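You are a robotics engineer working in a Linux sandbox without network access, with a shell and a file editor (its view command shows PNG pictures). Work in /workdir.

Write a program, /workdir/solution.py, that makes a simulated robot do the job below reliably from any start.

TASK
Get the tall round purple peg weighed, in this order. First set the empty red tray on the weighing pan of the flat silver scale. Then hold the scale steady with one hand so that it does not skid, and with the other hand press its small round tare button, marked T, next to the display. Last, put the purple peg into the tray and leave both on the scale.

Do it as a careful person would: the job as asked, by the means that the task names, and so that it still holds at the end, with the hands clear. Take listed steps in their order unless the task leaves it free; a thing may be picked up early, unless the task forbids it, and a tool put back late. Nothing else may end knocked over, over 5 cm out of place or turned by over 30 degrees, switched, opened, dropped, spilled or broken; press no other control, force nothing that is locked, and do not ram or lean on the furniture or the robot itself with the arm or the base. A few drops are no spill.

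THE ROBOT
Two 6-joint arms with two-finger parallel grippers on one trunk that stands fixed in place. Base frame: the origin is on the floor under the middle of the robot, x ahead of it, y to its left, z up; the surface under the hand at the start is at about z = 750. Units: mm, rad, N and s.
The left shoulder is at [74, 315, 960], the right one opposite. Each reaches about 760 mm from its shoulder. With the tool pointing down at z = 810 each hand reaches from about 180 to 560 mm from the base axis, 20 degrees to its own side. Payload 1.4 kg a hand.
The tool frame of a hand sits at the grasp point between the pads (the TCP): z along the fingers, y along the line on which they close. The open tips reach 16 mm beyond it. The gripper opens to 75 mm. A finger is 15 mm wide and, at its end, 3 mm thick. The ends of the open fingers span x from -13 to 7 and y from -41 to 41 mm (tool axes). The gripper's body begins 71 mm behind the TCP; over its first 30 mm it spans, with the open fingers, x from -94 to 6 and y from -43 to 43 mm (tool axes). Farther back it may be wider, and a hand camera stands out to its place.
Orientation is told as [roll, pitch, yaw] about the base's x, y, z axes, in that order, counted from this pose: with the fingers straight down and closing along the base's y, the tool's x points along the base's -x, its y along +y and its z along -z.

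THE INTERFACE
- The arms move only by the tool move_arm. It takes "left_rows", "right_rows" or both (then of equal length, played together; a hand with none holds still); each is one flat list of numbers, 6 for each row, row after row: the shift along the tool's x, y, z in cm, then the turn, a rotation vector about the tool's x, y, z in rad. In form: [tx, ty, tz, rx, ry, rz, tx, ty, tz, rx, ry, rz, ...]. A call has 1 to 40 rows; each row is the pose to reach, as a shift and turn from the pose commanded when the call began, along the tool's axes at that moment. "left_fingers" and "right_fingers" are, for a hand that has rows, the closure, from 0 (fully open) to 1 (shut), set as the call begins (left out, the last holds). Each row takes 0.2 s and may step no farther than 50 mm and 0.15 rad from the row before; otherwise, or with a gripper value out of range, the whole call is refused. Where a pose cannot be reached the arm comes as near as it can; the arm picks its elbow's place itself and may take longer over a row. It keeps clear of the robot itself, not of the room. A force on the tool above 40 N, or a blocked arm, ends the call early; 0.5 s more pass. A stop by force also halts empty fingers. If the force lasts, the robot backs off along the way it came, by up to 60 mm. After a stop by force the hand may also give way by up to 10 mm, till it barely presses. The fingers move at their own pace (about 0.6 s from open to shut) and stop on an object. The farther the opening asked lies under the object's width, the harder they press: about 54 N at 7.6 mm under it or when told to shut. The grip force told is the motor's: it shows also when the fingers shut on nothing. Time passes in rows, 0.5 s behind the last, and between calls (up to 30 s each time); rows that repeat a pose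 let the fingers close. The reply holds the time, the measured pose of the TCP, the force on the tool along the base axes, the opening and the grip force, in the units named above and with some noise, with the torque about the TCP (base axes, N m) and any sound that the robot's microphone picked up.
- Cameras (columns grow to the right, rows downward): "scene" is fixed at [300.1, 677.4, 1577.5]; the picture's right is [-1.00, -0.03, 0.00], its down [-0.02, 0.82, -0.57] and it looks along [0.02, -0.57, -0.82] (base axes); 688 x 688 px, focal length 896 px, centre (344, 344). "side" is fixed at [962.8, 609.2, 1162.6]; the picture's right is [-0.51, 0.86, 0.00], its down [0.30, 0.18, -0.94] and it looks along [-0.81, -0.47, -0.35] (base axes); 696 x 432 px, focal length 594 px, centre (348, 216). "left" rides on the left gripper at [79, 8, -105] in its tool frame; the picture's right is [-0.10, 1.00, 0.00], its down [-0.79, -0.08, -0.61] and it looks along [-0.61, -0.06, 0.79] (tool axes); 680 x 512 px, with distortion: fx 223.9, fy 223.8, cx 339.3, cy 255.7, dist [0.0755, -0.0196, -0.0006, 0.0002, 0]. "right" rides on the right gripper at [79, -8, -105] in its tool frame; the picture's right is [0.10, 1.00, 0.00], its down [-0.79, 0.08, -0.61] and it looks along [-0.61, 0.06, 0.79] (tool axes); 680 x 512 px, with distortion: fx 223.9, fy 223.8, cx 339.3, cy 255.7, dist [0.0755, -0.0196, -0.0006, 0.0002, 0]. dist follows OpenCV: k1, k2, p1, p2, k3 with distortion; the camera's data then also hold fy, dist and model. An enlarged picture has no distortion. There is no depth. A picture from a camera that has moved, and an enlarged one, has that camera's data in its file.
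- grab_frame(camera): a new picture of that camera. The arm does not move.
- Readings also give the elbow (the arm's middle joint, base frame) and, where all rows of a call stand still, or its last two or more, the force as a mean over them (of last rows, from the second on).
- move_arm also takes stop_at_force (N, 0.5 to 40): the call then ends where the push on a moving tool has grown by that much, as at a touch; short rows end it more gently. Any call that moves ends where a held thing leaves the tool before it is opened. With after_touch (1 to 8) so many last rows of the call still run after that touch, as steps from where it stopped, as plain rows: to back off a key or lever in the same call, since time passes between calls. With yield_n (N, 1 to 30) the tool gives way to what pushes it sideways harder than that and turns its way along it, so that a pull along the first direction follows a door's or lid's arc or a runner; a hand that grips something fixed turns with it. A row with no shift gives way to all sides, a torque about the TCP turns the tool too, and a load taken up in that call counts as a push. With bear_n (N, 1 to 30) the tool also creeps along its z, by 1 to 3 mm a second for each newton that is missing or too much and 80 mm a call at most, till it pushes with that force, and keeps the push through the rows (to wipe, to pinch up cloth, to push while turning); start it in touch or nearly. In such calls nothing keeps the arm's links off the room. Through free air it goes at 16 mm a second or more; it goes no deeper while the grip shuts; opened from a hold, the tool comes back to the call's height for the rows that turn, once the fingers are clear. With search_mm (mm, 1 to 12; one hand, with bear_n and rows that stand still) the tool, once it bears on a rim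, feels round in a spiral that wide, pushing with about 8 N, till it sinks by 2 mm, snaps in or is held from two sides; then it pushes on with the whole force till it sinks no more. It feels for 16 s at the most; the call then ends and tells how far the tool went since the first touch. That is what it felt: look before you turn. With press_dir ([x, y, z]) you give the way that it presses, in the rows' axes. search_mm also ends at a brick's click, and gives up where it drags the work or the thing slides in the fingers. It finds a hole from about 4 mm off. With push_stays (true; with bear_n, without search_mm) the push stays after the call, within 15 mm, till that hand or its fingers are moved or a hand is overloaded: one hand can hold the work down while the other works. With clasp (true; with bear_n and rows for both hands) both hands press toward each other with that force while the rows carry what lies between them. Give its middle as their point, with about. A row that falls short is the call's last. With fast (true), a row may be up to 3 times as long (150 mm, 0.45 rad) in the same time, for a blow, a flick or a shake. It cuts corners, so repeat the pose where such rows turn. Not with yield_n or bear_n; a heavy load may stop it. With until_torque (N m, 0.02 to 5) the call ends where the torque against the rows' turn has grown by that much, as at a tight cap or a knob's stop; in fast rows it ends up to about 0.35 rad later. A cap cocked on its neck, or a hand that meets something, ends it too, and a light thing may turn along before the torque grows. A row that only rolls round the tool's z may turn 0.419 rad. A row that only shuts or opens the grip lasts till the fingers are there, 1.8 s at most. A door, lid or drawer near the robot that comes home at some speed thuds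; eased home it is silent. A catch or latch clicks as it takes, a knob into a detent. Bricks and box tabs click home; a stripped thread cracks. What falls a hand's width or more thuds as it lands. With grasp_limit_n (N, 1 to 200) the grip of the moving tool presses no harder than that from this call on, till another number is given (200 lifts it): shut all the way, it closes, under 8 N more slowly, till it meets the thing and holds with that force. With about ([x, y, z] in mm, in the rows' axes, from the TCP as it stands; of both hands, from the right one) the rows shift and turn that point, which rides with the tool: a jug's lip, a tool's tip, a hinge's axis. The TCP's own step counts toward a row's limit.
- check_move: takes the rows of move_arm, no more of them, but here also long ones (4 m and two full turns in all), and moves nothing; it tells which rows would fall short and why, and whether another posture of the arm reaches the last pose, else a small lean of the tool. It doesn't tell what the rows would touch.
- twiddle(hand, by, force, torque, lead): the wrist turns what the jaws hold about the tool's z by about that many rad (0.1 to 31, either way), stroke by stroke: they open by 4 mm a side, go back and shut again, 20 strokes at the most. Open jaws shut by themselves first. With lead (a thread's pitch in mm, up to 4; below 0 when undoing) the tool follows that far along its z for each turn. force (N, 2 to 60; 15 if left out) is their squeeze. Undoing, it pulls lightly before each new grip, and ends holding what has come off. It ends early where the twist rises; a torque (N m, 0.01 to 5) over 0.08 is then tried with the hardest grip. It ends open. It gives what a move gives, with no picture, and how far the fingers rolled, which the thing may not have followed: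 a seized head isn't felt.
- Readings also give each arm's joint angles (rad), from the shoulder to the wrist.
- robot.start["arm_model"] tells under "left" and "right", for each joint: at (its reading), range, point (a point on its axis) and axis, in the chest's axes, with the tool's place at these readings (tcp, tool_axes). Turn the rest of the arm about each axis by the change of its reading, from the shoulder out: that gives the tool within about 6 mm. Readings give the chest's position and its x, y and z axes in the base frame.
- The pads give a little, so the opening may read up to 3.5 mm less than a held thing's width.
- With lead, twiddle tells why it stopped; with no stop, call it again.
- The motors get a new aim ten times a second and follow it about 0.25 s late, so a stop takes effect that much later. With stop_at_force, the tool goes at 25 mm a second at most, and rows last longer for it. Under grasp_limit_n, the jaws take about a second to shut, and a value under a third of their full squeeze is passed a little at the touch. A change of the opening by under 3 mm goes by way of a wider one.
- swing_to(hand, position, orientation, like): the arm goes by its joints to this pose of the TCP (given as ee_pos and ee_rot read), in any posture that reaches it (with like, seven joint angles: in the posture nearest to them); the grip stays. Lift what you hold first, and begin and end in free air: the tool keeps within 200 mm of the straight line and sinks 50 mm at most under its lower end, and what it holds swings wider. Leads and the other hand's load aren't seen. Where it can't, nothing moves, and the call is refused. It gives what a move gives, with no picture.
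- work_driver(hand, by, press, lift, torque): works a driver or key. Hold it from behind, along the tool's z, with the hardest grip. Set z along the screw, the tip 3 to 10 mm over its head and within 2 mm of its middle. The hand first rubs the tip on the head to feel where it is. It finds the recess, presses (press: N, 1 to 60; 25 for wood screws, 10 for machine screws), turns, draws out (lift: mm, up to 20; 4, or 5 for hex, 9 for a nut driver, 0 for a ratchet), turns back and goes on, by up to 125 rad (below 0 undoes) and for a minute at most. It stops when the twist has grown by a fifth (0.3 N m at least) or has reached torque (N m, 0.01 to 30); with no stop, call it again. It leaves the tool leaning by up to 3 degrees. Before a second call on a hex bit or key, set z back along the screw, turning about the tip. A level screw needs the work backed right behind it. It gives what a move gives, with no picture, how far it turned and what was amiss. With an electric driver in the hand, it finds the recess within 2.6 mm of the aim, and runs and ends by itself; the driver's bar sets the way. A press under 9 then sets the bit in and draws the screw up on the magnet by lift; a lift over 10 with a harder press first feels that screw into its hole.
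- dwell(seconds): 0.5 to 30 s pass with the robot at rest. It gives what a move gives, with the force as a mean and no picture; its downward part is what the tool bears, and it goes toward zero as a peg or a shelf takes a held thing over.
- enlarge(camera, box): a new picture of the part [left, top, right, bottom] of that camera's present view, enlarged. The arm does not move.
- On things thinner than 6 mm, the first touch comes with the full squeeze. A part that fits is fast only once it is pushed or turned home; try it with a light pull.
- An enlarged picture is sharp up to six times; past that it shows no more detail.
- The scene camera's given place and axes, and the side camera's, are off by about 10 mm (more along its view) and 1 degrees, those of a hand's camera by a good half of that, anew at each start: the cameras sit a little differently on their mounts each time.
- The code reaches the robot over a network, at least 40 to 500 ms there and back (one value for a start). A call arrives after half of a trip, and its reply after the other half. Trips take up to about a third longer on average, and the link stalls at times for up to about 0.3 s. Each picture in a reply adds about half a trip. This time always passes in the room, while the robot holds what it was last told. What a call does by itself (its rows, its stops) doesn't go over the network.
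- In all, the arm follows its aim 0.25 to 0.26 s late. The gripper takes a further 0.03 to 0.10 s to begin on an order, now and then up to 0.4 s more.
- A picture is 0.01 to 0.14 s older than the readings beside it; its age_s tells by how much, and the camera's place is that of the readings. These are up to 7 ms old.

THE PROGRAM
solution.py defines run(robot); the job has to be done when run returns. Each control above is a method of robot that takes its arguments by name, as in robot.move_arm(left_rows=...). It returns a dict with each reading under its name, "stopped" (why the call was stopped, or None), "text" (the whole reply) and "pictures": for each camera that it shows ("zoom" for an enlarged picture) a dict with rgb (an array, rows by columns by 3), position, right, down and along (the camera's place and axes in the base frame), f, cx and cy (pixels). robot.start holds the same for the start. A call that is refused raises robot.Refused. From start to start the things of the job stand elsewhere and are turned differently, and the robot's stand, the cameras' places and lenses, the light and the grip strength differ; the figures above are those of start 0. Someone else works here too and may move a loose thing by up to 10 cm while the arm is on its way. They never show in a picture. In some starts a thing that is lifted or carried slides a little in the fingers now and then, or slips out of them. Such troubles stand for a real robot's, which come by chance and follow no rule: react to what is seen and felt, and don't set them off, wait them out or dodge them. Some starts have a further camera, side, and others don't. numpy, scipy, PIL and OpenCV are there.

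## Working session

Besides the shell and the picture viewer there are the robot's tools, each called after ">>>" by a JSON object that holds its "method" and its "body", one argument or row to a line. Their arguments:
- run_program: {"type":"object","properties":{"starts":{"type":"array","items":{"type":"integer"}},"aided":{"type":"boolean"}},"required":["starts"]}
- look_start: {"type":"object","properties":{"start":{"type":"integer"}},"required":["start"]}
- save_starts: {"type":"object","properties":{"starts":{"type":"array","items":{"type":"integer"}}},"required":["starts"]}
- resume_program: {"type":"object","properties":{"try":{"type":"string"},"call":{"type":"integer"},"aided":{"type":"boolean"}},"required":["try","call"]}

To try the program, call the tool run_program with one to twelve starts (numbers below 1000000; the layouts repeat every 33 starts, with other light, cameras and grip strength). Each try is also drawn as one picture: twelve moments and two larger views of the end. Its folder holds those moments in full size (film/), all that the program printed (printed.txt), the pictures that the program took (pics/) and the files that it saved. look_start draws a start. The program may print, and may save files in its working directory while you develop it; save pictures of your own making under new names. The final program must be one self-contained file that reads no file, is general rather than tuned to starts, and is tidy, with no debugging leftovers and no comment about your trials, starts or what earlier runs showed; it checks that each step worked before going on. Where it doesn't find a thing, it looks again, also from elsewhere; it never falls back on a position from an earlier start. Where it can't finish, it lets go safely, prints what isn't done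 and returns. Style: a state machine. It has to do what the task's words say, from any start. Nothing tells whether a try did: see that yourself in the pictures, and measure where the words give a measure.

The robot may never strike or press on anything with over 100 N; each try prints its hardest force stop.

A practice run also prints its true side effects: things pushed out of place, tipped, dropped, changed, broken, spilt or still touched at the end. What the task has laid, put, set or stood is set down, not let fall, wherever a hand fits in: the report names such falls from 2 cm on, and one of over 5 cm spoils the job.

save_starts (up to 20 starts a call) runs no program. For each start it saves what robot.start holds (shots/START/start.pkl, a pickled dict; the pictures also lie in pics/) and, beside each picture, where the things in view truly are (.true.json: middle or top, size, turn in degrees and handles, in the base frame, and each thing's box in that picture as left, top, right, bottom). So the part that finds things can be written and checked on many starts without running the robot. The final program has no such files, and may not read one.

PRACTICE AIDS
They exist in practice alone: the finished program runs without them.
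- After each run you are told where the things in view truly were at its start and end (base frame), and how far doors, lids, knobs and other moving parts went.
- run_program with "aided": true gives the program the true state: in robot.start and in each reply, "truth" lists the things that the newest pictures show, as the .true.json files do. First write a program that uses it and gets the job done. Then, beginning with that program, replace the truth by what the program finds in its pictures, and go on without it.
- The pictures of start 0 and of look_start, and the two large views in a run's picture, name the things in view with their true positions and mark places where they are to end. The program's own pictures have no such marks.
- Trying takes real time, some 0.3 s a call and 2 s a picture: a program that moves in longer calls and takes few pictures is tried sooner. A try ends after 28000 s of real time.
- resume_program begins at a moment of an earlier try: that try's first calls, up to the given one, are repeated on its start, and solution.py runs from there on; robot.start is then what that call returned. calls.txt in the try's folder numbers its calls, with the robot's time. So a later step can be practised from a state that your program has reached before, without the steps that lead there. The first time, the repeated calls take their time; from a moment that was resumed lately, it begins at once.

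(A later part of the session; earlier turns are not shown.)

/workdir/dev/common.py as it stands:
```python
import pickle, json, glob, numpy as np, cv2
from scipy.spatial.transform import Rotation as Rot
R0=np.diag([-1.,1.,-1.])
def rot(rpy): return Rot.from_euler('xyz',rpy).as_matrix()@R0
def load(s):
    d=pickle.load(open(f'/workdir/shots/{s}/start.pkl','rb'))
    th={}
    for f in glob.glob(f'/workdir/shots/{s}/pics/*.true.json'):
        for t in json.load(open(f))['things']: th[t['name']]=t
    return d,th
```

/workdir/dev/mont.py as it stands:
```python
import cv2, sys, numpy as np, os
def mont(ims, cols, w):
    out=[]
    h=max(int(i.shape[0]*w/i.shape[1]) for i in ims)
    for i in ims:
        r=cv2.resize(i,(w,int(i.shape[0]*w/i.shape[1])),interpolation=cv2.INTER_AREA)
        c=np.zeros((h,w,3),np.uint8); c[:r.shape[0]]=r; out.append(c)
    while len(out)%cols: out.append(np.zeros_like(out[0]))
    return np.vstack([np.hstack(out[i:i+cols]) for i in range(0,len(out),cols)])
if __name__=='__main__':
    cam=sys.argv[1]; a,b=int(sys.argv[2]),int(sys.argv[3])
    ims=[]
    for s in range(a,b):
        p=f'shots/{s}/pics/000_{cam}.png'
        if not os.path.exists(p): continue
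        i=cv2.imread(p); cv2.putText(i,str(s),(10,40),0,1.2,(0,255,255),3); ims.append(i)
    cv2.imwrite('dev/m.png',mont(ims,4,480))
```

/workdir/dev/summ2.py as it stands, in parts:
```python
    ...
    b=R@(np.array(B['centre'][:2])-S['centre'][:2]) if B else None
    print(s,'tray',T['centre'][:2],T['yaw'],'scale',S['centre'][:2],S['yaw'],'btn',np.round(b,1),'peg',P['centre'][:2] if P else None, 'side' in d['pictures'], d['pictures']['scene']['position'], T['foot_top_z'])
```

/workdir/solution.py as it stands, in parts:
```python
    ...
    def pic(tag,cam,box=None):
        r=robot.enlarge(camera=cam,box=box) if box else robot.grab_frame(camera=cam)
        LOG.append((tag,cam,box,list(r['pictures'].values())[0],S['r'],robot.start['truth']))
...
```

View /workdir/dev/m.png

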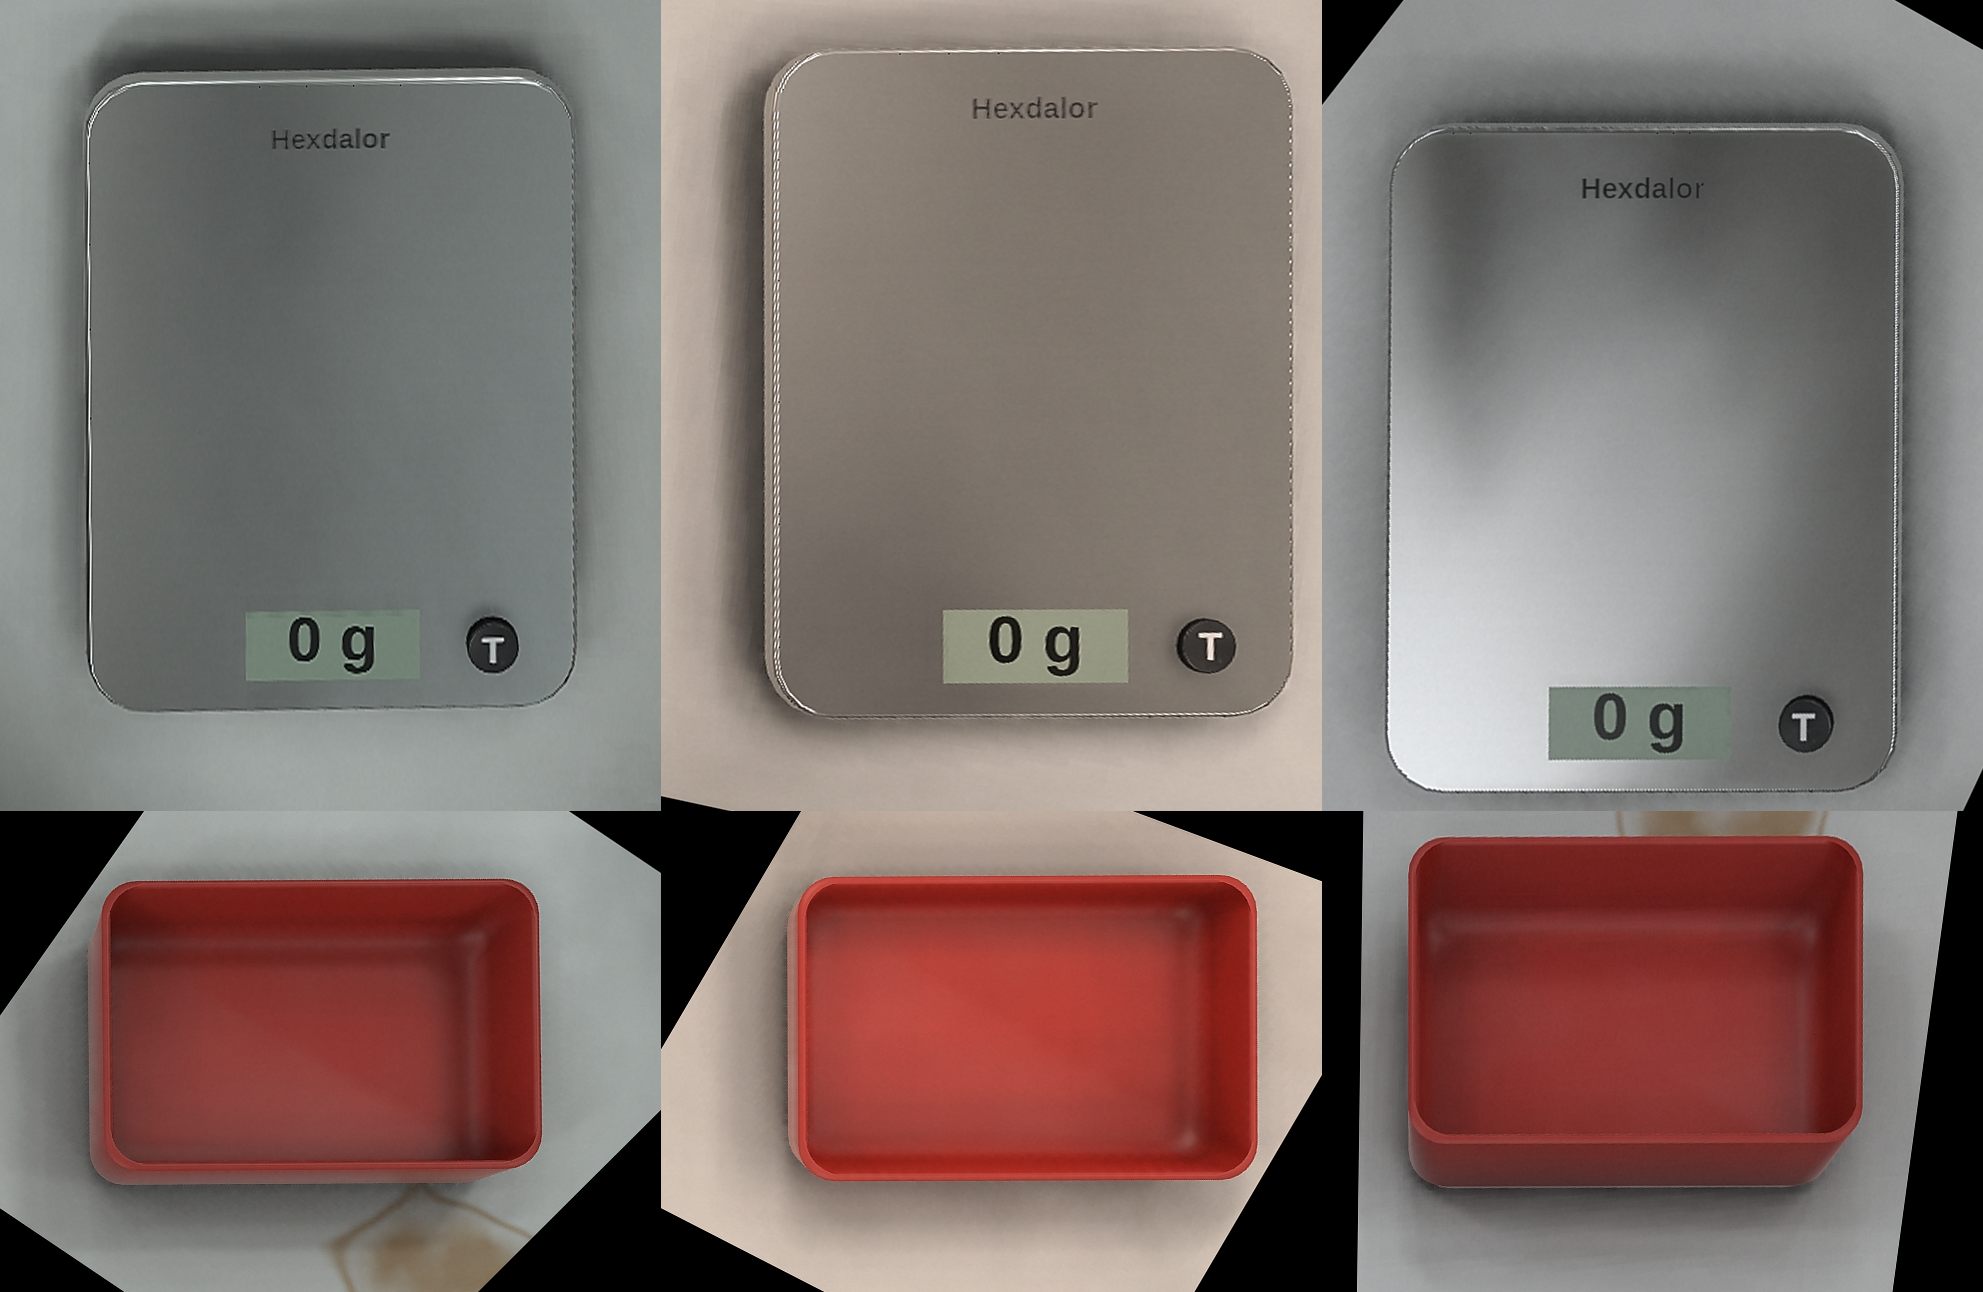

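```bash
cd /workdir/dev; cat > t4.py <<'E'
from common import *
np.set_printoptions(precision=2,suppress=True,linewidth=160)
def wb(rgb):
    x=rgb[::4,::4].reshape(-1,3).astype('f4'); m=x.max(1); 
    ok=(m<250)&(x.min(1)>0.7*m); x=x[ok]; m=m[ok]
    return np.median(x[m>np.percentile(m,50)],0)
rows={'sorting tray':[],'thick peg':[]}; W=[]
for s in range(40):
    d,th=load(s)
    for c,p in d['pictures'].items():
        w=wb(p['rgb']); W.append(w)
        im=p['rgb']/w
        for t in json.load(open(f'../shots/{s}/pics/000_{c}.true.json'))['things']:
            if t['name'] in rows and 'box' in t:
                l,u,r,b=t['box']; x=im[u:b,l:r].reshape(-1,3)
                x=x[(x[:,0]-x[:,1])>0.2*x[:,0]+0.02]
                if len(x)<100: continue
                R,G,B=x.T
                f=np.stack([R,(R-G)/R,(B-G)/R,(B-G)/(R-G)],1)
                rows[t['name']].append(np.percentile(f,[10,50,90],axis=0))
W=np.array(W); print(W.min(0),W.max(0),(W/W[:,1:2]).min(0),(W/W[:,1:2]).max(0))
for n,r in rows.items():
    r=np.array(r); print(n,len(r),'cols: R,(R-G)/R,(B-G)/R,(B-G)/(R-G)'); 
    for i,q in enumerate((10,50,90)): print(' pct',q,'min',r[:,i].min(0),'med',np.median(r[:,i],0),'max',r[:,i].max(0))
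E
python3 t4.py
```

```text
[128. 134. 128.] [228. 229. 237.] [0.92 1.   0.9 ] [1.1  1.   1.07]
sorting tray 160 cols: R,(R-G)/R,(B-G)/R,(B-G)/(R-G)
 pct 10 min [ 0.36  0.29 -0.07 -0.11] med [ 0.52  0.5  -0.04 -0.06] max [ 0.7   0.57 -0.02 -0.03]
 pct 50 min [ 0.54  0.44 -0.04 -0.06] med [ 0.71  0.6  -0.02 -0.04] max [ 0.87  0.64 -0.01 -0.02]
 pct 90 min [ 0.68  0.56 -0.02 -0.04] med [ 0.88  0.71 -0.01 -0.02] max [1.06 0.77 0.01 0.02]
thick peg 124 cols: R,(R-G)/R,(B-G)/R,(B-G)/(R-G)
 pct 10 min [0.21 0.3  0.06 0.16] med [0.29 0.34 0.13 0.38] max [0.37 0.37 0.16 0.47]
 pct 50 min [0.28 0.35 0.15 0.38] med [0.38 0.39 0.16 0.42] max [0.49 0.42 0.19 0.49]
 pct 90 min [0.32 0.37 0.17 0.42] med [0.47 0.42 0.19 0.47] max [0.66 0.46 0.23 0.58]
```

```bash
cd /workdir/dev; cat > t5.py <<'E'
from common import *
np.set_printoptions(precision=1,suppress=True,linewidth=200)
al=np.array([-0.608,0,0.794]); al/=np.linalg.norm(al); ri=np.array([0,1.,0]); dn=np.cross(al,ri)
F=1000.
def virt(p,R):
    u,v=np.meshgrid(np.arange(-600,601),np.arange(-300,450))
    D=(u[...,None]/F*ri+v[...,None]/F*dn+al)@R.T
    z=D@p['along']; x=p['f']*(D@p['right'])/z+p['cx']; y=p['f']*(D@p['down'])/z+p['cy']
    im=cv2.remap(p['rgb'],x.astype('f4'),y.astype('f4'),cv2.INTER_LINEAR,borderValue=(0,255,0))
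    return im
ims=[]
for s in (1,4,6,14):
    L=pickle.load(open(f'../runs/005_start{s}/log.pkl','rb'))
    for h,(a,b) in (('left',(3,5)),('right',(6,8))):
        o=virt(L[a][3],rot(L[a][4][h+'_ee_rot'])); c=virt(L[b][3],rot(L[b][4][h+'_ee_rot']))
        ims.append(np.minimum(o,c)[::2,::2,::-1])
        def mask(im):
            m=(im.max(2)<0.5*(np.percentile(im[...,0],70)+50))&(im.max(2).astype(int)-im.min(2)<25)
            m=cv2.morphologyEx(m.astype('u1'),cv2.MORPH_OPEN,np.ones((7,7)))
            n,l,st,_=cv2.connectedComponentsWithStats(m); return np.isin(l,[i for i in range(1,n) if st[i,4]>8000])
        mo,mc=mask(o),mask(c)
        top=np.where(mc.any(1))[0][0]; topo=np.where(mo.any(1))[0][0]
        out=[]
        for k in (12,30,60,90,120,160,200,240):
            r=top+k
            xo=np.where(mo[r])[0]; xc=np.where(mc[r])[0]
            j=np.argmax(np.diff(xo))
            wo=xo[-1]-xo[0]; wc=xc[-1]-xc[0]; dep=F*75/(wo-wc); din=F*75/(xo[j+1]-xo[j])
            P=dep*(al+(r-300)/F*dn); Q=din*(al+(r-300)/F*dn)
            out.append([k,dep,wc*dep/F/2,P[0],P[2],((xc[0]+xc[-1])/2-600)*dep/F,din,Q[0],Q[2]])
        out=np.array(out); print(s,h,top,topo,L[a][4][h+'_grip_width'],L[b][4][h+'_grip_width'])
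        if s in(4,): print(out)
        else: print(out[0])
cv2.imwrite('m.png',np.vstack([np.hstack(ims[i:i+2]) for i in (0,2)]))
E
python3 t5.py
```

```text
Traceback (most recent call last):
  File "/workdir/dev/t5.py", line 27, in <module>
    j=np.argmax(np.diff(xo))
ValueError: attempt to get argmax of an empty sequence
```

```bash
cd /workdir/dev; sed -i 's/(im.max(2)<0.5\*(np.percentile(im\[...,0\],70)+50))/(im.max(2)<100)/' t5.py; python3 t5.py
```

```text
1 left 207 208 75.0 0.0
[ 12.  124.2   2.  -67.5 104.7 -10.7 129.3 -70.3 109. ]
1 right 209 209 75.0 0.0
[ 12.  144.5   2.2 -78.8 121.7   3.8 152.1 -82.9 128.1]
4 left 178 179 74.9 0.0
[[  12.   132.5    2.   -69.   114.1  -11.7  139.1  -72.4  119.8]
 [  30.   128.9    2.8  -68.9  109.5  -11.7  141.   -75.4  119.8]
 [  60.   123.6    4.1  -69.   102.8  -11.7  143.7  -80.3  119.5]
 [  90.   118.3    5.1  -68.9   96.2  -11.8  143.7  -83.7  116.9]
 [ 120.   113.8    6.4  -69.    90.5  -11.9  142.9  -86.6  113.6]
 [ 160.   107.8    9.2  -68.8   83.1  -11.9  141.8  -90.5  109.3]
 [ 200.   102.7   12.   -68.8   76.7  -12.   140.7  -94.3  105. ]
 [ 240.   105.    15.4  -73.7   75.9  -12.9  219.9 -154.3  158.8]]
4 right 194 195 74.9 0.0
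[[ 12.  129.1   2.1 -68.8 109.9   7.4 135.4 -72.2 115.2]
 [ 30.  125.8   2.8 -68.9 105.7   7.4 136.9 -74.9 115. ]
 [ 60.  120.4   3.9 -68.8  98.9   7.4 139.9 -80.  115. ]
 [ 90.  115.9   5.  -69.   93.2   7.5 140.2 -83.4 112.7]
 [120.  111.4   6.1 -69.   87.5   7.5 139.4 -86.3 109.5]
 [160.  105.8   8.5 -68.8  80.5   7.6 138.4 -90.1 105.3]
 [200.  100.9  11.1 -68.9  74.4   7.6 137.1 -93.6 101. ]
 [240.   98.   13.6 -70.   69.9   7.8 135.4 -96.7  96.5]]
6 left 162 105 74.9 0.0
[ 12.   92.4   1.5 -46.9  80.4   2.4 133.7 -67.9 116.4]
6 right 222 222 74.9 0.0
[ 12.  133.5   2.1 -74.1 111.3   6.3 140.4 -78.  117.1]
14 left 195 195 75.0 0.0
[ 12.  129.3   2.1 -69.1 110.   -3.9 136.1 -72.7 115.8]
14 right 185 183 75.0 0.0
[ 12.  125.2   2.  -65.9 107.3   6.4 131.8 -69.4 112.9]
```

```bash
mkdir -p /workdir/src; cd /workdir/src; cat > a_geometry.py <<'E'
"""Weigh the purple peg: tray on the scale, tare while holding the scale, peg into the tray.

Lengths are in mm, angles in rad, forces in N.  A pose is a 4 x 4 matrix.  The frame of a
thing has its origin in the middle of its underside and its z upward.
"""
from collections import namedtuple
from itertools import product

import cv2
import numpy as np
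from numpy.linalg import inv, norm
from scipy.spatial.transform import Rotation

TABLE_Z = 750.0
SCALE_SIZE = (170.0, 220.0, 18.0)       # x runs along the display, y away from its reader
DISPLAY_AT, DISPLAY_SIZE = (0.0, -86.0), (60.0, 24.0)
BUTTON_AT, BUTTON_RADIUS, BUTTON_TOP = (55.3, -86.0), 8.6, 21.0
PAN_AT = (0.0, 18.0)
TRAY_SIZE, TRAY_WALL = (150.0, 100.0, 28.0), 2.4
PEG_RADIUS, PEG_LENGTH = 14.0, 70.0
TIP_Z, FULL_OPENING = 16.0, 75.0

# ---------------------------------------------------------------------------- geometry

TOOL_DOWN = np.diag([-1.0, 1.0, -1.0, 1.0])


def shift(x=0.0, y=0.0, z=0.0):
    pose = np.eye(4)
    pose[:3, 3] = x, y, z
    return pose


def turn(x=0.0, y=0.0, z=0.0):
    """The turn by this rotation vector."""
    pose = np.eye(4)
    pose[:3, :3] = cv2.Rodrigues(np.array([x, y, z], float))[0]
    return pose


def about(point, motion):
    return shift(*point) @ motion @ shift(*-np.asarray(point))


def apply(pose, points):
    return np.asarray(points, float) @ pose[:3, :3].T + pose[:3, 3]


def rotvec(pose):
    return Rotation.from_matrix(pose[:3, :3]).as_rotvec()


def yaw_of(pose):
    return np.arctan2(pose[1, 0], pose[0, 0])


def lean_of(pose):
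    return np.arccos(np.clip(pose[2, 2], -1, 1))


def levelling(pose):
    """The least turn that sets the z axis of the pose upright."""
    axis = np.cross(pose[:3, 2], [0, 0, 1])
    return turn(*axis * lean_of(pose) / max(norm(axis), 1e-9))


def wrap(angle, period=2 * np.pi):
    return (angle + period / 2) % period - period / 2


def ring(length, width, radius, z, at=(0.0, 0.0)):
    """The corners of a rounded rectangle, anticlockwise."""
    arc = np.linspace(0, np.pi / 2, 7)
    points = [(at[0] + sx * (length / 2 - radius) + radius * np.cos(a + k * np.pi / 2),
               at[1] + sy * (width / 2 - radius) + radius * np.sin(a + k * np.pi / 2), z)
              for k, (sx, sy) in enumerate([(1, 1), (-1, 1), (-1, -1), (1, -1)]) for a in arc]
    return np.array(points)


def along_line(corners, step, closed=True):
    """Evenly spaced points of a polygon, and its direction at each."""
    corners = np.vstack([corners, corners[:1]]) if closed else np.asarray(corners, float)
    way = np.r_[0, np.cumsum(norm(np.diff(corners, axis=0), axis=1))]
    marks = np.arange(step / 2, way[-1], step)

    def at(distances):
        return np.stack([np.interp(distances, way, c) for c in corners.T], axis=1)

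    return at(marks), at(marks + 0.4) - at(marks - 0.4)

E
cat > b_vision.py <<'E'

# ---------------------------------------------------------------------------- pictures

def camera_pose(picture):
    pose = shift(*picture["position"])
    axes = np.stack([picture["right"], picture["down"], picture["along"]], axis=1)
    pose[:3, :3] = Rotation.from_matrix(axes).as_matrix()
    return pose


def white_of(rgb):
    """The colour of the bright grey table in a picture."""
    pixels = rgb[::4, ::4].reshape(-1, 3).astype(np.float32)
    top = pixels.max(axis=1)
    grey = (top < 250) & (pixels.min(axis=1) > 0.7 * top)
    if grey.sum() < 100:
        return np.full(3, 180, np.float32)
    return np.median(pixels[grey & (top >= np.median(top[grey]))], axis=0)


def ramp(values, low, high):
    return np.clip((values - low) / (high - low), 0, 1)


class View:
    """A picture without distortion or colour cast, and the pose of its camera."""

    def __init__(self, picture, camera=None):
        rgb = np.ascontiguousarray(picture["rgb"])
        self.camera = camera_pose(picture) if camera is None else camera
        self.focal = np.array([picture["f"], picture.get("fy", picture["f"])], float)
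        self.centre = np.array([picture["cx"], picture["cy"]], float)
        if picture.get("dist") is not None:
            lens = np.array([[self.focal[0], 0, self.centre[0]],
                             [0, self.focal[1], self.centre[1]], [0, 0, 1]])
            rgb = cv2.undistort(rgb, lens, np.asarray(picture["dist"], float))
        self.hidden = (rgb.max(axis=2) == 0).astype(np.uint8)
        self.pivot = None                   # a hand's picture may be tilted about this point
        image = cv2.GaussianBlur(rgb.astype(np.float32) / white_of(rgb), (0, 0), 0.8)
        r, g, b = cv2.split(image)
        excess, blueness = (r - g) / (r + 0.03), (b - g) / np.maximum(r - g, 0.02)
        self.grey = (r + g + b) / 3
        self.dark = 1 - ramp(np.maximum(r, g), 0.25, 0.8)
        self.green = (g - (r + b) / 2) / (self.grey + 0.1)
        self.red = (ramp(excess, 0.08, 0.45) * ramp(blueness, 0.32, 0.08)
                    * ramp(blueness, -0.45, -0.2))
        self.purple = (ramp(excess, 0.08, 0.32) * ramp(blueness, 0.03, 0.3)
                       * ramp(blueness, 1.3, 0.9))

    def project(self, points):
        local = (np.asarray(points, float) - self.camera[:3, 3]) @ self.camera[:3, :3]
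        return local[..., :2] / np.maximum(local[..., 2:], 1.0) * self.focal + self.centre

    def on_plane(self, pixels, z):
        """Where the rays of these pixels meet the level plane at that height."""
        flat = (np.atleast_2d(pixels) - self.centre) / self.focal
        rays = np.c_[flat, np.ones(len(flat))] @ self.camera[:3, :3].T
        eye = self.camera[:3, 3]
        return eye + rays * (z - eye[2]) / np.minimum(rays[:, 2:], -0.05)

    def pixels_per_mm(self, point):
        return self.focal[0] / max((point - self.camera[:3, 3]) @ self.camera[:3, 2], 20.0)

    def sample(self, layer, pixels, outside=0.0):
        pixels = np.clip(pixels, -1e4, 1e4).astype(np.float32)
        return cv2.remap(layer, pixels[..., 0], pixels[..., 1], cv2.INTER_LINEAR,
                         borderValue=outside)

    def sees(self, pixels):
        return self.sample(self.hidden, pixels, outside=1) == 0

    def silhouette(self, points):
        mask = np.zeros_like(self.hidden)
        hull = cv2.convexHull(np.clip(self.project(points), -1e4, 1e4).astype(np.int32))
        return cv2.fillConvexPoly(mask, hull, 1)

    def hide(self, points, margin=3):
        """Leave out what lies behind the convex body with these corners."""
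        self.hidden |= cv2.dilate(self.silhouette(points), np.ones((2 * margin + 1,) * 2))


# ---------------------------------------------------------------------------- edge fitting

# Points of a model's edge and its direction there.  Unless `signed` is false the layer is
# higher on the edge's inner side, which in the picture is to the left of that direction.
Edge = namedtuple("Edge", "points directions layer signed least_step weight")
Fit = namedtuple("Fit", "pose support seen")


def find_edge(view, edge, pose, reach):
    """For each point: its pixel, the outward normal, how far along that the edge lies,
    whether the point is in view and whether an edge was found."""
    pixels = view.project(apply(pose, edge.points))
    ahead = view.project(apply(pose, edge.points + edge.directions)) - pixels
    ahead /= np.maximum(norm(ahead, axis=1, keepdims=True), 1e-9)
    normals = ahead[:, ::-1] * [-1, 1]
    steps = np.arange(-reach - 2, reach + 3)
    line = pixels[:, None] + normals[:, None] * steps[:, None]
    profile = np.mean([view.sample(edge.layer, line + k * ahead[:, None]) for k in (-1.5, 0, 1.5)],
                      axis=0)
    drop = (profile[:, :-4] + profile[:, 1:-3] - profile[:, 3:-1] - profile[:, 4:]) / 2
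    drop = drop if edge.signed else np.abs(drop)
    clear = view.sees(line)
    drop = drop * (clear[:, :-4] & clear[:, 4:])
    peaks = np.zeros_like(drop)
    peaks[:, 1:-1] = drop[:, 1:-1] * (drop[:, 1:-1] >= np.maximum(drop[:, :-2], drop[:, 2:]))
    appeal = np.sqrt(np.maximum(peaks, 0)) * (1 - 0.5 * (steps[2:-2] / reach) ** 2)
    best = np.clip(appeal.argmax(axis=1), 1, 2 * reach - 1)
    rows = np.arange(len(best))
    before, top, after = (drop[rows, best + k] for k in (-1, 0, 1))
    fine = np.clip(0.5 * (after - before) / np.maximum(2 * top - before - after, 1e-6), -1, 1)
    visible = clear[:, reach] & clear[:, reach + 4]
    found = visible & (peaks[rows, best] > edge.least_step)
    return pixels, normals, best - reach + fine, visible, found


def fit_pose(view, edges_of, start, spread, reach_mm, pivot=None):
    """Move a model from its starting pose till its edges lie on those of the picture.

    `spread` is how far the pose may be off: x, y, z, yaw, and tilt about the pivot."""
    origin = start[:3, 3]
    pivot = origin if pivot is None else pivot
    spread = np.array([*spread, spread[-1]], float)
    zoom = view.pixels_per_mm(origin)

    def posed(x):
        moved = shift(*x[:3] * spread[:3]) @ about(origin, turn(z=x[3] * spread[3])) @ start
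        return about(pivot, turn(*x[4:] * spread[4:])) @ moved

    x = np.zeros(6)
    for share in (1, 1, 0.6, 0.4, 0.25, 0.15, 0.1):
        reach = int(max(4, 2 * zoom, share * reach_mm * zoom))
        parts = []
        for edge in edges_of(view, posed(x)):
            pixels, normals, gaps, _, found = find_edge(view, edge, posed(x), reach)
            parts.append(np.c_[edge.points, normals, (pixels * normals).sum(axis=1) + gaps,
                               np.full(len(gaps), edge.weight)][found])
        data = np.vstack(parts)
        if len(data) < 12:
            return Fit(posed(x), [0.0] * len(parts), [0.0] * len(parts))

        def misses(x):
            return (view.project(apply(posed(x), data[:, :3])) * data[:, 3:5]).sum(axis=1) - data[:, 5]

        for softness in (0.5, 0.25, 0.15):
            miss = misses(x)
            slopes = np.stack([(misses(x + 1e-3 * e) - miss) / 1e-3 for e in np.eye(6)], axis=1)
            weights = data[:, 6] / (1 + (miss / max(0.7, softness * reach)) ** 2) / (0.3 * reach) ** 2
            x -= np.linalg.solve(slopes.T * weights @ slopes + np.eye(6),
                                 slopes.T * weights @ miss + x)
    support, seen = [], []
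    for edge in edges_of(view, posed(x)):
        _, _, gaps, visible, found = find_edge(view, edge, posed(x), int(max(4, 3 * zoom)))
        good = found & (np.abs(gaps) < max(1.5, 1.2 * zoom))
        support.append(good.sum() / max(visible.sum(), 0.3 * len(visible)))
        seen.append(visible.mean())
    return Fit(posed(x), support, seen)


# ---------------------------------------------------------------------------- models

TRAY_CORNERS = np.vstack([ring(150, 100, 12, 27.5), ring(150, 100, 12, 24), ring(145, 95, 10, 3),
                          ring(140, 90, 8, 0)])
PEG_CORNERS = np.vstack([ring(2 * r, 2 * r, r, z) for r, z in
                         ((PEG_RADIUS - 1, 0), (PEG_RADIUS, 1), (PEG_RADIUS, PEG_LENGTH - 1),
                          (PEG_RADIUS - 1, PEG_LENGTH))])
SCALE_RIM = along_line(ring(*SCALE_SIZE[:2], 20, SCALE_SIZE[2] - 0.7), 6)
DISPLAY_RIM = along_line(ring(*DISPLAY_SIZE, 0.1, SCALE_SIZE[2], DISPLAY_AT), 3)
BUTTON_CORNERS = np.vstack([ring(2 * BUTTON_RADIUS, 2 * BUTTON_RADIUS, BUTTON_RADIUS, z, BUTTON_AT)
                            for z in (SCALE_SIZE[2], BUTTON_TOP - 0.5)])
# One finger, measured from its inner face: the outer edge of its front, and its back edge.
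FINGER_FRONT = np.array([(7, 1.4, 13.2), (7, 5.4, -10), (7, 12, -27.6), (7, 27, -56)])
FINGER_BACK = np.array([(5, 0, 15.8), (-4.5, 0, 15.8), (-18.4, 0, 0.9), (-60, 0, -45)])


def outline(view, pose, corners, step):
    """The contour of a convex body in this view."""
    hull = cv2.convexHull(view.project(apply(pose, corners)).astype(np.float32),
                          clockwise=True, returnPoints=False)
    return along_line(corners[hull[:, 0]], step)


def tray_edges(view, pose):
    return [Edge(*outline(view, pose, TRAY_CORNERS, 4), view.red, True, 0.2, 1.0)]


def peg_edges(view, pose):
    return [Edge(*outline(view, pose, PEG_CORNERS, 2), view.purple, True, 0.2, 1.0)]


def scale_edges(view, pose):
    return [Edge(*SCALE_RIM, view.grey, False, 0.02, 0.4),
            Edge(*DISPLAY_RIM, view.green, True, 0.012, 1.0),
            Edge(*outline(view, pose, BUTTON_CORNERS, 2), -view.grey, True, 0.05, 1.5)]


def finger(points, side, opening):
    return (points + [0, opening / 2, 0]) * [1, side, 1]


def open_finger_edges(view, _pose):
    edges = []
    for side in (1, -1):
        contour = finger(np.vstack([FINGER_FRONT[2::-1], FINGER_BACK[:3]]), side, FULL_OPENING)
        edges.append(Edge(*along_line(contour[::side], 1.5, closed=False), view.dark, True, 0.15, 1.0))
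    return edges


def hide_hand(view, tool, opening):
    for side in (1, -1):
        for k in range(3):
            piece = np.vstack([FINGER_FRONT[k:k + 2], FINGER_FRONT[k:k + 2] * [1, 0, 1],
                               FINGER_BACK[max(k - 1, 0):k + 2]])
            view.hide(apply(tool, finger(piece, side, opening)))
    view.hide(apply(tool, list(product((-90, 7), (-70, 70), (-56, -100)))))

E
cd ../dev; cat > lib.py <<'E'
import glob
for _f in sorted(glob.glob('/workdir/src/[a-y]_*.py')): exec(compile(open(_f).read(),_f,'exec'))
import pickle, json, sys
from mont import mont
np.set_printoptions(precision=2,suppress=True,linewidth=200)
def load(s):
    d=pickle.load(open(f'/workdir/shots/{s}/start.pkl','rb'))
    th={}
    for f in glob.glob(f'/workdir/shots/{s}/pics/*.true.json'):
        for t in json.load(open(f))['things']: th[t['name']]=t
    return d,th
def reading(r,h):
    T=shift(*r[h+'_ee_pos']); T[:3,:3]=Rotation.from_euler('xyz',r[h+'_ee_rot']).as_matrix(); return T@TOOL_DOWN
def truepose(t): return shift(*t['centre'][:2],t['foot_top_z'][0])@turn(z=np.radians(t['yaw']))
def base(view,pic):
    rgb=pic['rgb']
    if pic.get('dist') is not None:
        lens=np.array([[view.focal[0],0,view.centre[0]],[0,view.focal[1],view.centre[1]],[0,0,1]]); rgb=cv2.undistort(rgb,lens,np.asarray(pic['dist'],float))
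    im=rgb[...,::-1].copy(); im[view.hidden>0]=im[view.hidden>0]//2+np.array([60,0,0],'u1'); return im
def draw(im,view,edges_of,pose,col=(0,255,0),k=1):
    for e in edges_of(view,pose):
        for u in view.project(apply(pose,e.points)):
            if np.abs(u).max()<5000: cv2.circle(im,(int((u[0]+.5)*k*8-4),int((u[1]+.5)*k*8-4)),8,col,-1,cv2.LINE_AA,3)
    return im
E
cat > t6.py <<'E'
from lib import *
ims=[]; D=[]
for s in range(40):
    d,th=load(s)
    for h in('left','right'):
        p=d['pictures'][h]; M=inv(reading(d,h))@camera_pose(p)
        v=View(p,M)
        f=fit_pose(v,open_finger_edges,np.eye(4),(6,6,6,0.01,0.01),14,M[:3,3])
        M2=inv(f.pose)@M; D.append(np.r_[M2[:3,3]-M[:3,3],np.degrees(rotvec(f.pose)),f.support])
        if min(f.support)<0.85: print(s,h,D[-1])
        if len(ims)<8 or (min(f.support)<0.85 and len(ims)<16):
            v=View(p,M2); hide_hand(v,np.eye(4),75); im=cv2.resize(base(v,p),None,fx=2,fy=2); ims.append(draw(im,v,open_finger_edges,np.eye(4),k=2)[350:850,280:1080])
D=np.array(D); print(np.median(D,0),D.std(0),np.abs(D).max(0))
cv2.imwrite('m.png',mont(ims,4,480))
E
python3 t6.py
```

```text
22 right [-6.88 -1.53  9.22 -0.27  0.04  0.09  1.    0.82]
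[-1.24  0.4   0.88 -0.01 -0.01  0.01  1.    1.  ] [4.39 3.23 5.66 0.31 0.23 0.25 0.   0.03] [10.04 11.5  15.6   0.82  0.67  0.59  1.    1.  ]
```

View /workdir/dev/m.png

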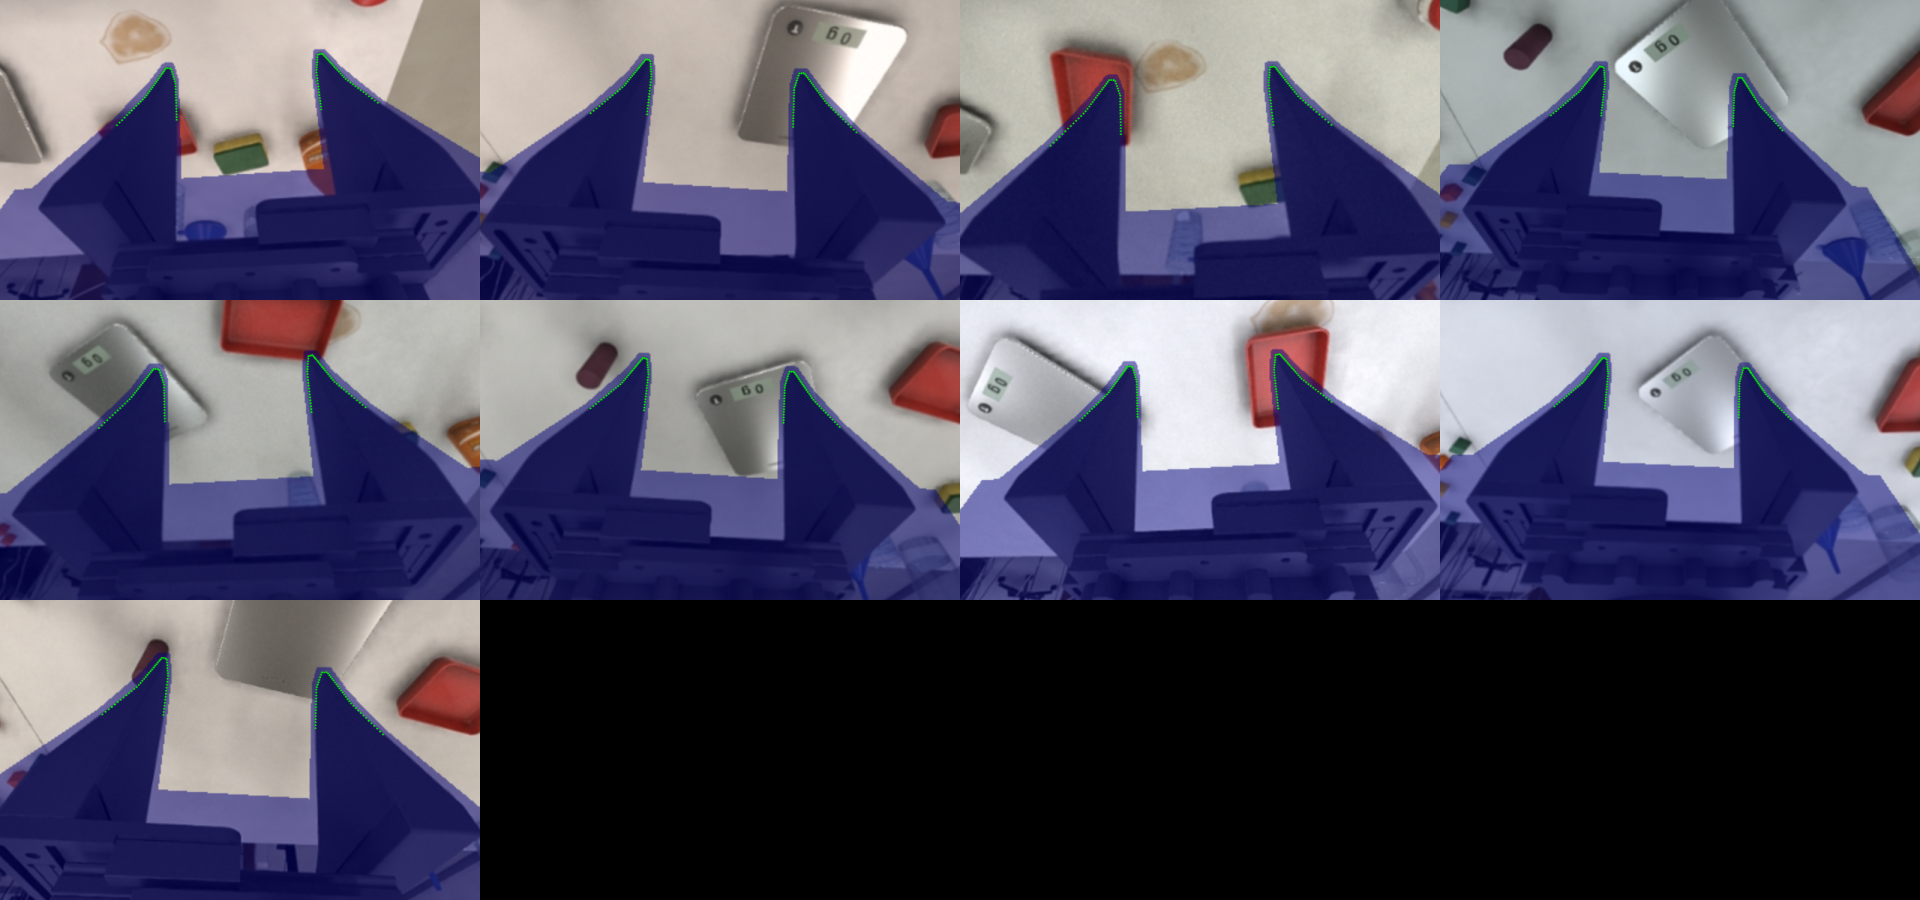

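```bash
cd /workdir/dev; cat > t7.py <<'E'
from lib import *
ims=[]
for s in (1,4,6,14):
    L=pickle.load(open(f'../runs/005_start{s}/log.pkl','rb'))
    T={t['name']:t for t in L[0][5]}
    NM={};MM={}
    for h,i in(('left',3),('right',6)):
        p=L[i][3]; M=inv(reading(L[i][4],h))@camera_pose(p); NM[h]=M
        f=fit_pose(View(p,M),open_finger_edges,np.eye(4),(6,6,6,0.01,0.01),14,M[:3,3]); MM[h]=inv(f.pose)@M
        p=L[i+1][3]; f2=fit_pose(View(p,M),open_finger_edges,np.eye(4),(6,6,6,0.01,0.01),14,M[:3,3])
        print(s,h,'mount',f.pose[:3,3],np.degrees(rotvec(f.pose)),'raw',f2.pose[:3,3],np.degrees(rotvec(f2.pose)))
    for tag,h,box,p,r,_ in L[9:]:
        tool=camera_pose(p)@inv(NM[h]); v=View(p,tool@MM[h]); hide_hand(v,tool,r[h+'_grip_width'])
        name,eo={'scale':('bench scale',scale_edges),'tray':('sorting tray',tray_edges),'peg':('thick peg',peg_edges)}[tag]
        P=truepose(T[name])
        f=fit_pose(v,eo,P,(15,15,8,0.08,0.07),25,tool[:3,3])
        f=fit_pose(v,eo,f.pose,(15,15,8,0.08,0.07),6,tool[:3,3])
        true_tool=P@inv(f.pose)@tool
        E=true_tool@inv(tool)
        print('  ',h,tag,'dp',true_tool[:3,3]-tool[:3,3],'rot base',np.degrees(rotvec(E)),'rot tool',np.degrees(rotvec(inv(tool)@true_tool)),np.array(f.support),np.array(f.seen))
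        if s==4: ims.append(draw(base(v,p),v,eo,f.pose))
cv2.imwrite('m.png',mont(ims,4,500))
E
python3 t7.py
```

```text
1 left mount [  4.92  -3.79 -10.34] [ 0.36  0.25 -0.02] raw [  4.98  -3.83 -11.1 ] [ 0.12 -0.04  0.07]
1 right mount [-6.17 -4.37  7.28] [0.19 0.11 0.06] raw [-6.02 -4.57  5.9 ] [ 0.25 -0.13  0.09]
   right scale dp [-1.37 -6.37  0.92] rot base [ 0.62  1.67 -0.64] rot tool [-1.43  0.93  0.81] [0.73 1.   1.  ] [0.93 1.   1.  ]
   right scale dp [-2.02 -4.39  1.45] rot base [ 0.57  0.67 -1.03] rot tool [-0.86  0.12  1.03] [0.81 1.   1.  ] [0.68 1.   1.  ]
   right scale dp [ 0.37 -3.42  0.96] rot base [ 0.49  1.02 -0.65] rot tool [-1.06  0.21  0.73] [0.49 1.   1.  ] [0.56 1.   1.  ]
   right scale dp [ 1.46 -8.47  0.  ] rot base [-0.2   1.53 -1.27] rot tool [-1.1  -0.09  1.67] [0.81 1.   1.  ] [0.9 1.  1. ]
   right peg dp [-8.31 -0.64 12.43] rot base [ 1.29 -0.12 -0.42] rot tool [-1.28 -0.15  0.43] [1.] [1.]
   right peg dp [-6.53 -1.06  9.32] rot base [1.32 0.03 1.28] rot tool [-1.34  0.03 -1.26] [1.] [1.]
   left tray dp [-1.56  3.55  0.94] rot base [-0.18  2.98 -0.64] rot tool [1.02 2.81 0.61] [1.] [0.93]
   left tray dp [-1.27  2.25  1.71] rot base [-0.3   3.3  -0.79] rot tool [1.21 3.08 0.77] [1.] [0.9]
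   left scale dp [ 2.08 16.99 -4.32] rot base [ 2.72  2.44 -0.63] rot tool [0.04 3.65 0.67] [0.94 1.   1.  ] [0.9  1.   0.93]
   left scale dp [ 4.61 17.   -1.39] rot base [ 2.4   2.42 -0.21] rot tool [0.14 3.41 0.21] [0.9 1.  0. ] [0.78 0.71 0.  ]
   left scale dp [  3.    29.17 -20.84] rot base [-19.7   -2.47  -4.9 ] rot tool [16.18 12.41  1.65] [0.77 0.45 0.17] [0.5 1.  1. ]
4 left mount [ 3.77 -3.55 -0.41] [-0.06  0.03  0.04] raw [ 3.9  -3.58 -1.85] [-0.07 -0.18  0.1 ]
4 right mount [ 3.67  0.73 -4.78] [ 0.16  0.25 -0.  ] raw [ 3.79  0.52 -6.03] [ 0.19  0.04 -0.02]
   right scale dp [-2.2  -0.88  0.15] rot base [ 0.96 -0.93 -1.68] rot tool [-0.25 -1.    1.88] [0.69 1.   0.92] [0.75 0.79 0.9 ]
   right scale dp [-2.88  0.52  0.39] rot base [ 0.05 -1.45 -1.61] rot tool [ 0.2  -1.43  1.61] [0.76 1.   1.  ] [0.68 1.   1.  ]
   right scale dp [-3.21 -0.79  1.05] rot base [-0.99 -0.98 -2.  ] rot tool [ 1.08 -1.35  1.72] [0.75 0.98 0.83] [0.52 1.   1.  ]
   right scale dp [-3.51 -2.41 -2.83] rot base [-0.02 -1.11 -2.05] rot tool [ 1.58 -0.45  1.65] [0.75 1.   1.  ] [0.91 1.   1.  ]
   right peg dp [-5.52  0.01  8.45] rot base [ 0.01 -1.86  1.8 ] rot tool [-0.03 -1.84 -1.83] [1.] [1.]
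   right peg dp [-3.53 -0.93  5.6 ] rot base [-0.02 -1.88  3.48] rot tool [-0.   -1.87 -3.49] [1.] [1.]
   left tray dp [-0.09  4.16  3.17] rot base [ 0.2  -0.73  0.76] rot tool [-0.74 -0.21 -0.75] [1.] [0.93]
   left tray dp [-0.1   2.73  3.29] rot base [ 0.47 -0.77  0.77] rot tool [-0.91  0.01 -0.76] [1.] [0.9]
   left scale dp [0.45 2.49 3.11] rot base [ 0.32 -1.56  0.79] rot tool [-1.71  0.09 -0.48] [0.82 1.   1.  ] [0.91 1.   1.  ]
   left scale dp [0.69 2.33 2.82] rot base [-0.42 -1.71  1.04] rot tool [-1.65 -0.67 -1.  ] [0.94 1.   1.  ] [0.77 0.95 0.52]
   left scale dp [-1.84  1.64  3.14] rot base [ 0.34 -1.37  0.87] rot tool [-0.12 -1.6  -0.46] [0.9 1.  1. ] [0.57 1.   1.  ]
6 left mount [ 7.18 11.33 -3.38] [ 0.03  0.2  -0.11] raw [ 7.28 11.19 -4.09] [-0.01 -0.07 -0.08]
6 right mount [-2.83 -1.47 -3.35] [ 0.01  0.14 -0.  ] raw [-2.7  -1.67 -4.42] [ 0.05 -0.07 -0.04]
   right scale dp [-2.57 -2.11 -1.65] rot base [ 1.41 -0.51 -0.96] rot tool [-1.06 -0.49  1.35] [0.7 1.  1. ] [0.79 1.   1.  ]
   right scale dp [-3.57  0.62  0.58] rot base [-0.32 -1.28 -1.4 ] rot tool [ 0.29 -1.3   1.39] [0.81 1.   1.  ] [0.68 1.   1.  ]
   right scale dp [-25.93   2.37  -7.46] rot base [-2.68 -8.77 -3.26] rot tool [ 2.26 -9.43  0.75] [0.39 0.04 0.45] [0.5  0.88 1.  ]
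   right scale dp [11.35  6.47 -5.69] rot base [-6.24 -2.96 -4.87] rot tool [7.22 3.37 2.81] [0.18 0.   0.  ] [0.91 1.   1.  ]
   right peg dp [-5.96  0.29  8.51] rot base [ 0.64 -1.36  3.4 ] rot tool [-0.65 -1.35 -3.4 ] [1.] [1.]
   right peg dp [-5.51  1.27  6.69] rot base [ 0.66 -1.55  1.5 ] rot tool [-0.66 -1.55 -1.5 ] [1.] [1.]
   left tray dp [-0.02  0.41  0.96] rot base [ 1.28 -2.16  0.53] rot tool [-2.18 -1.27 -0.51] [1.] [0.93]
   left tray dp [-0.26  0.19  1.48] rot base [ 1.5  -2.12  0.56] rot tool [-2.34 -1.13 -0.53] [1.] [0.86]
   left scale dp [-10.7  -10.6    1.77] rot base [ 2.78  5.2  -6.35] rot tool [6.42 2.57 5.22] [0.2  0.   0.48] [0.7 1.  1. ]
   left scale dp [-2.53 -4.61 -3.24] rot base [0.75 2.39 3.45] rot tool [ 2.37  0.64 -3.49] [0.25 0.   0.  ] [0.41 0.95 0.45]
   left scale dp [-22.97   8.72   1.6 ] rot base [ 0.12 -0.44 -1.43] rot tool [-0.15 -0.02  1.49] [0.11 0.   0.28] [0.51 0.89 1.  ]
14 left mount [ 2.16  3.7  -3.87] [-0.02  0.49  0.05] raw [ 2.32  3.6  -4.61] [-0.03  0.3   0.09]
14 right mount [ 5.78 -2.23 -7.38] [-0.53 -0.22  0.32] raw [ 5.85 -2.45 -8.89] [-0.44 -0.46  0.29]
   right scale dp [-4.95  4.38 -0.14] rot base [-0.63 -2.72  0.96] rot tool [-0.52 -2.67 -1.14] [0.52 1.   1.  ] [0.75 0.91 0.83]
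   right scale dp [-3.04  5.37  1.88] rot base [-1.23 -1.48  1.16] rot tool [ 0.69 -1.79 -1.17] [0.83 0.86 1.  ] [0.65 1.   1.  ]
   right scale dp [-4.23  2.8  -0.19] rot base [-1.55 -2.54  0.89] rot tool [ 0.68 -2.55 -1.64] [0.7 1.  1. ] [0.48 1.   1.  ]
   right scale dp [-1.52  2.29  1.23] rot base [-0.78 -2.4   0.27] rot tool [ 1.93 -1.36 -0.92] [0.85 1.   0.93] [0.89 1.   1.  ]
   right peg dp [-6.31  1.2  12.11] rot base [-1.41 -3.08 -2.43] rot tool [ 1.47 -3.03  2.46] [1.] [1.]
   right peg dp [-5.73 -0.13  8.68] rot base [-1.29 -3.43  3.23] rot tool [ 1.27 -3.42 -3.24] [1.] [1.]
   left tray dp [-1.24  2.49  2.99] rot base [-2.65 -2.54  0.44] rot tool [ 3.65 -0.37 -0.44] [1.] [0.94]
   left tray dp [ 0. -0.  0.] rot base [-0. -0.  0.] rot tool [-0. -0. -0.] [0.] [0.]
   left scale dp [-0.98  2.5   1.09] rot base [-3.08  0.27  1.05] rot tool [-0.84 -3.02 -0.93] [0.87 1.   1.  ] [0.94 1.   1.  ]
   left scale dp [-1.52 -0.44  1.89] rot base [-1.28  0.56 -0.02] rot tool [ 0.13 -1.39  0.01] [0.92 1.   1.  ] [0.63 0.93 0.66]
   left scale dp [-3.42  0.79  3.15] rot base [-2.94 -1.74  0.95] rot tool [ 2.26 -2.73 -0.17] [0.7 1.  1. ] [0.57 1.   1.  ]
```

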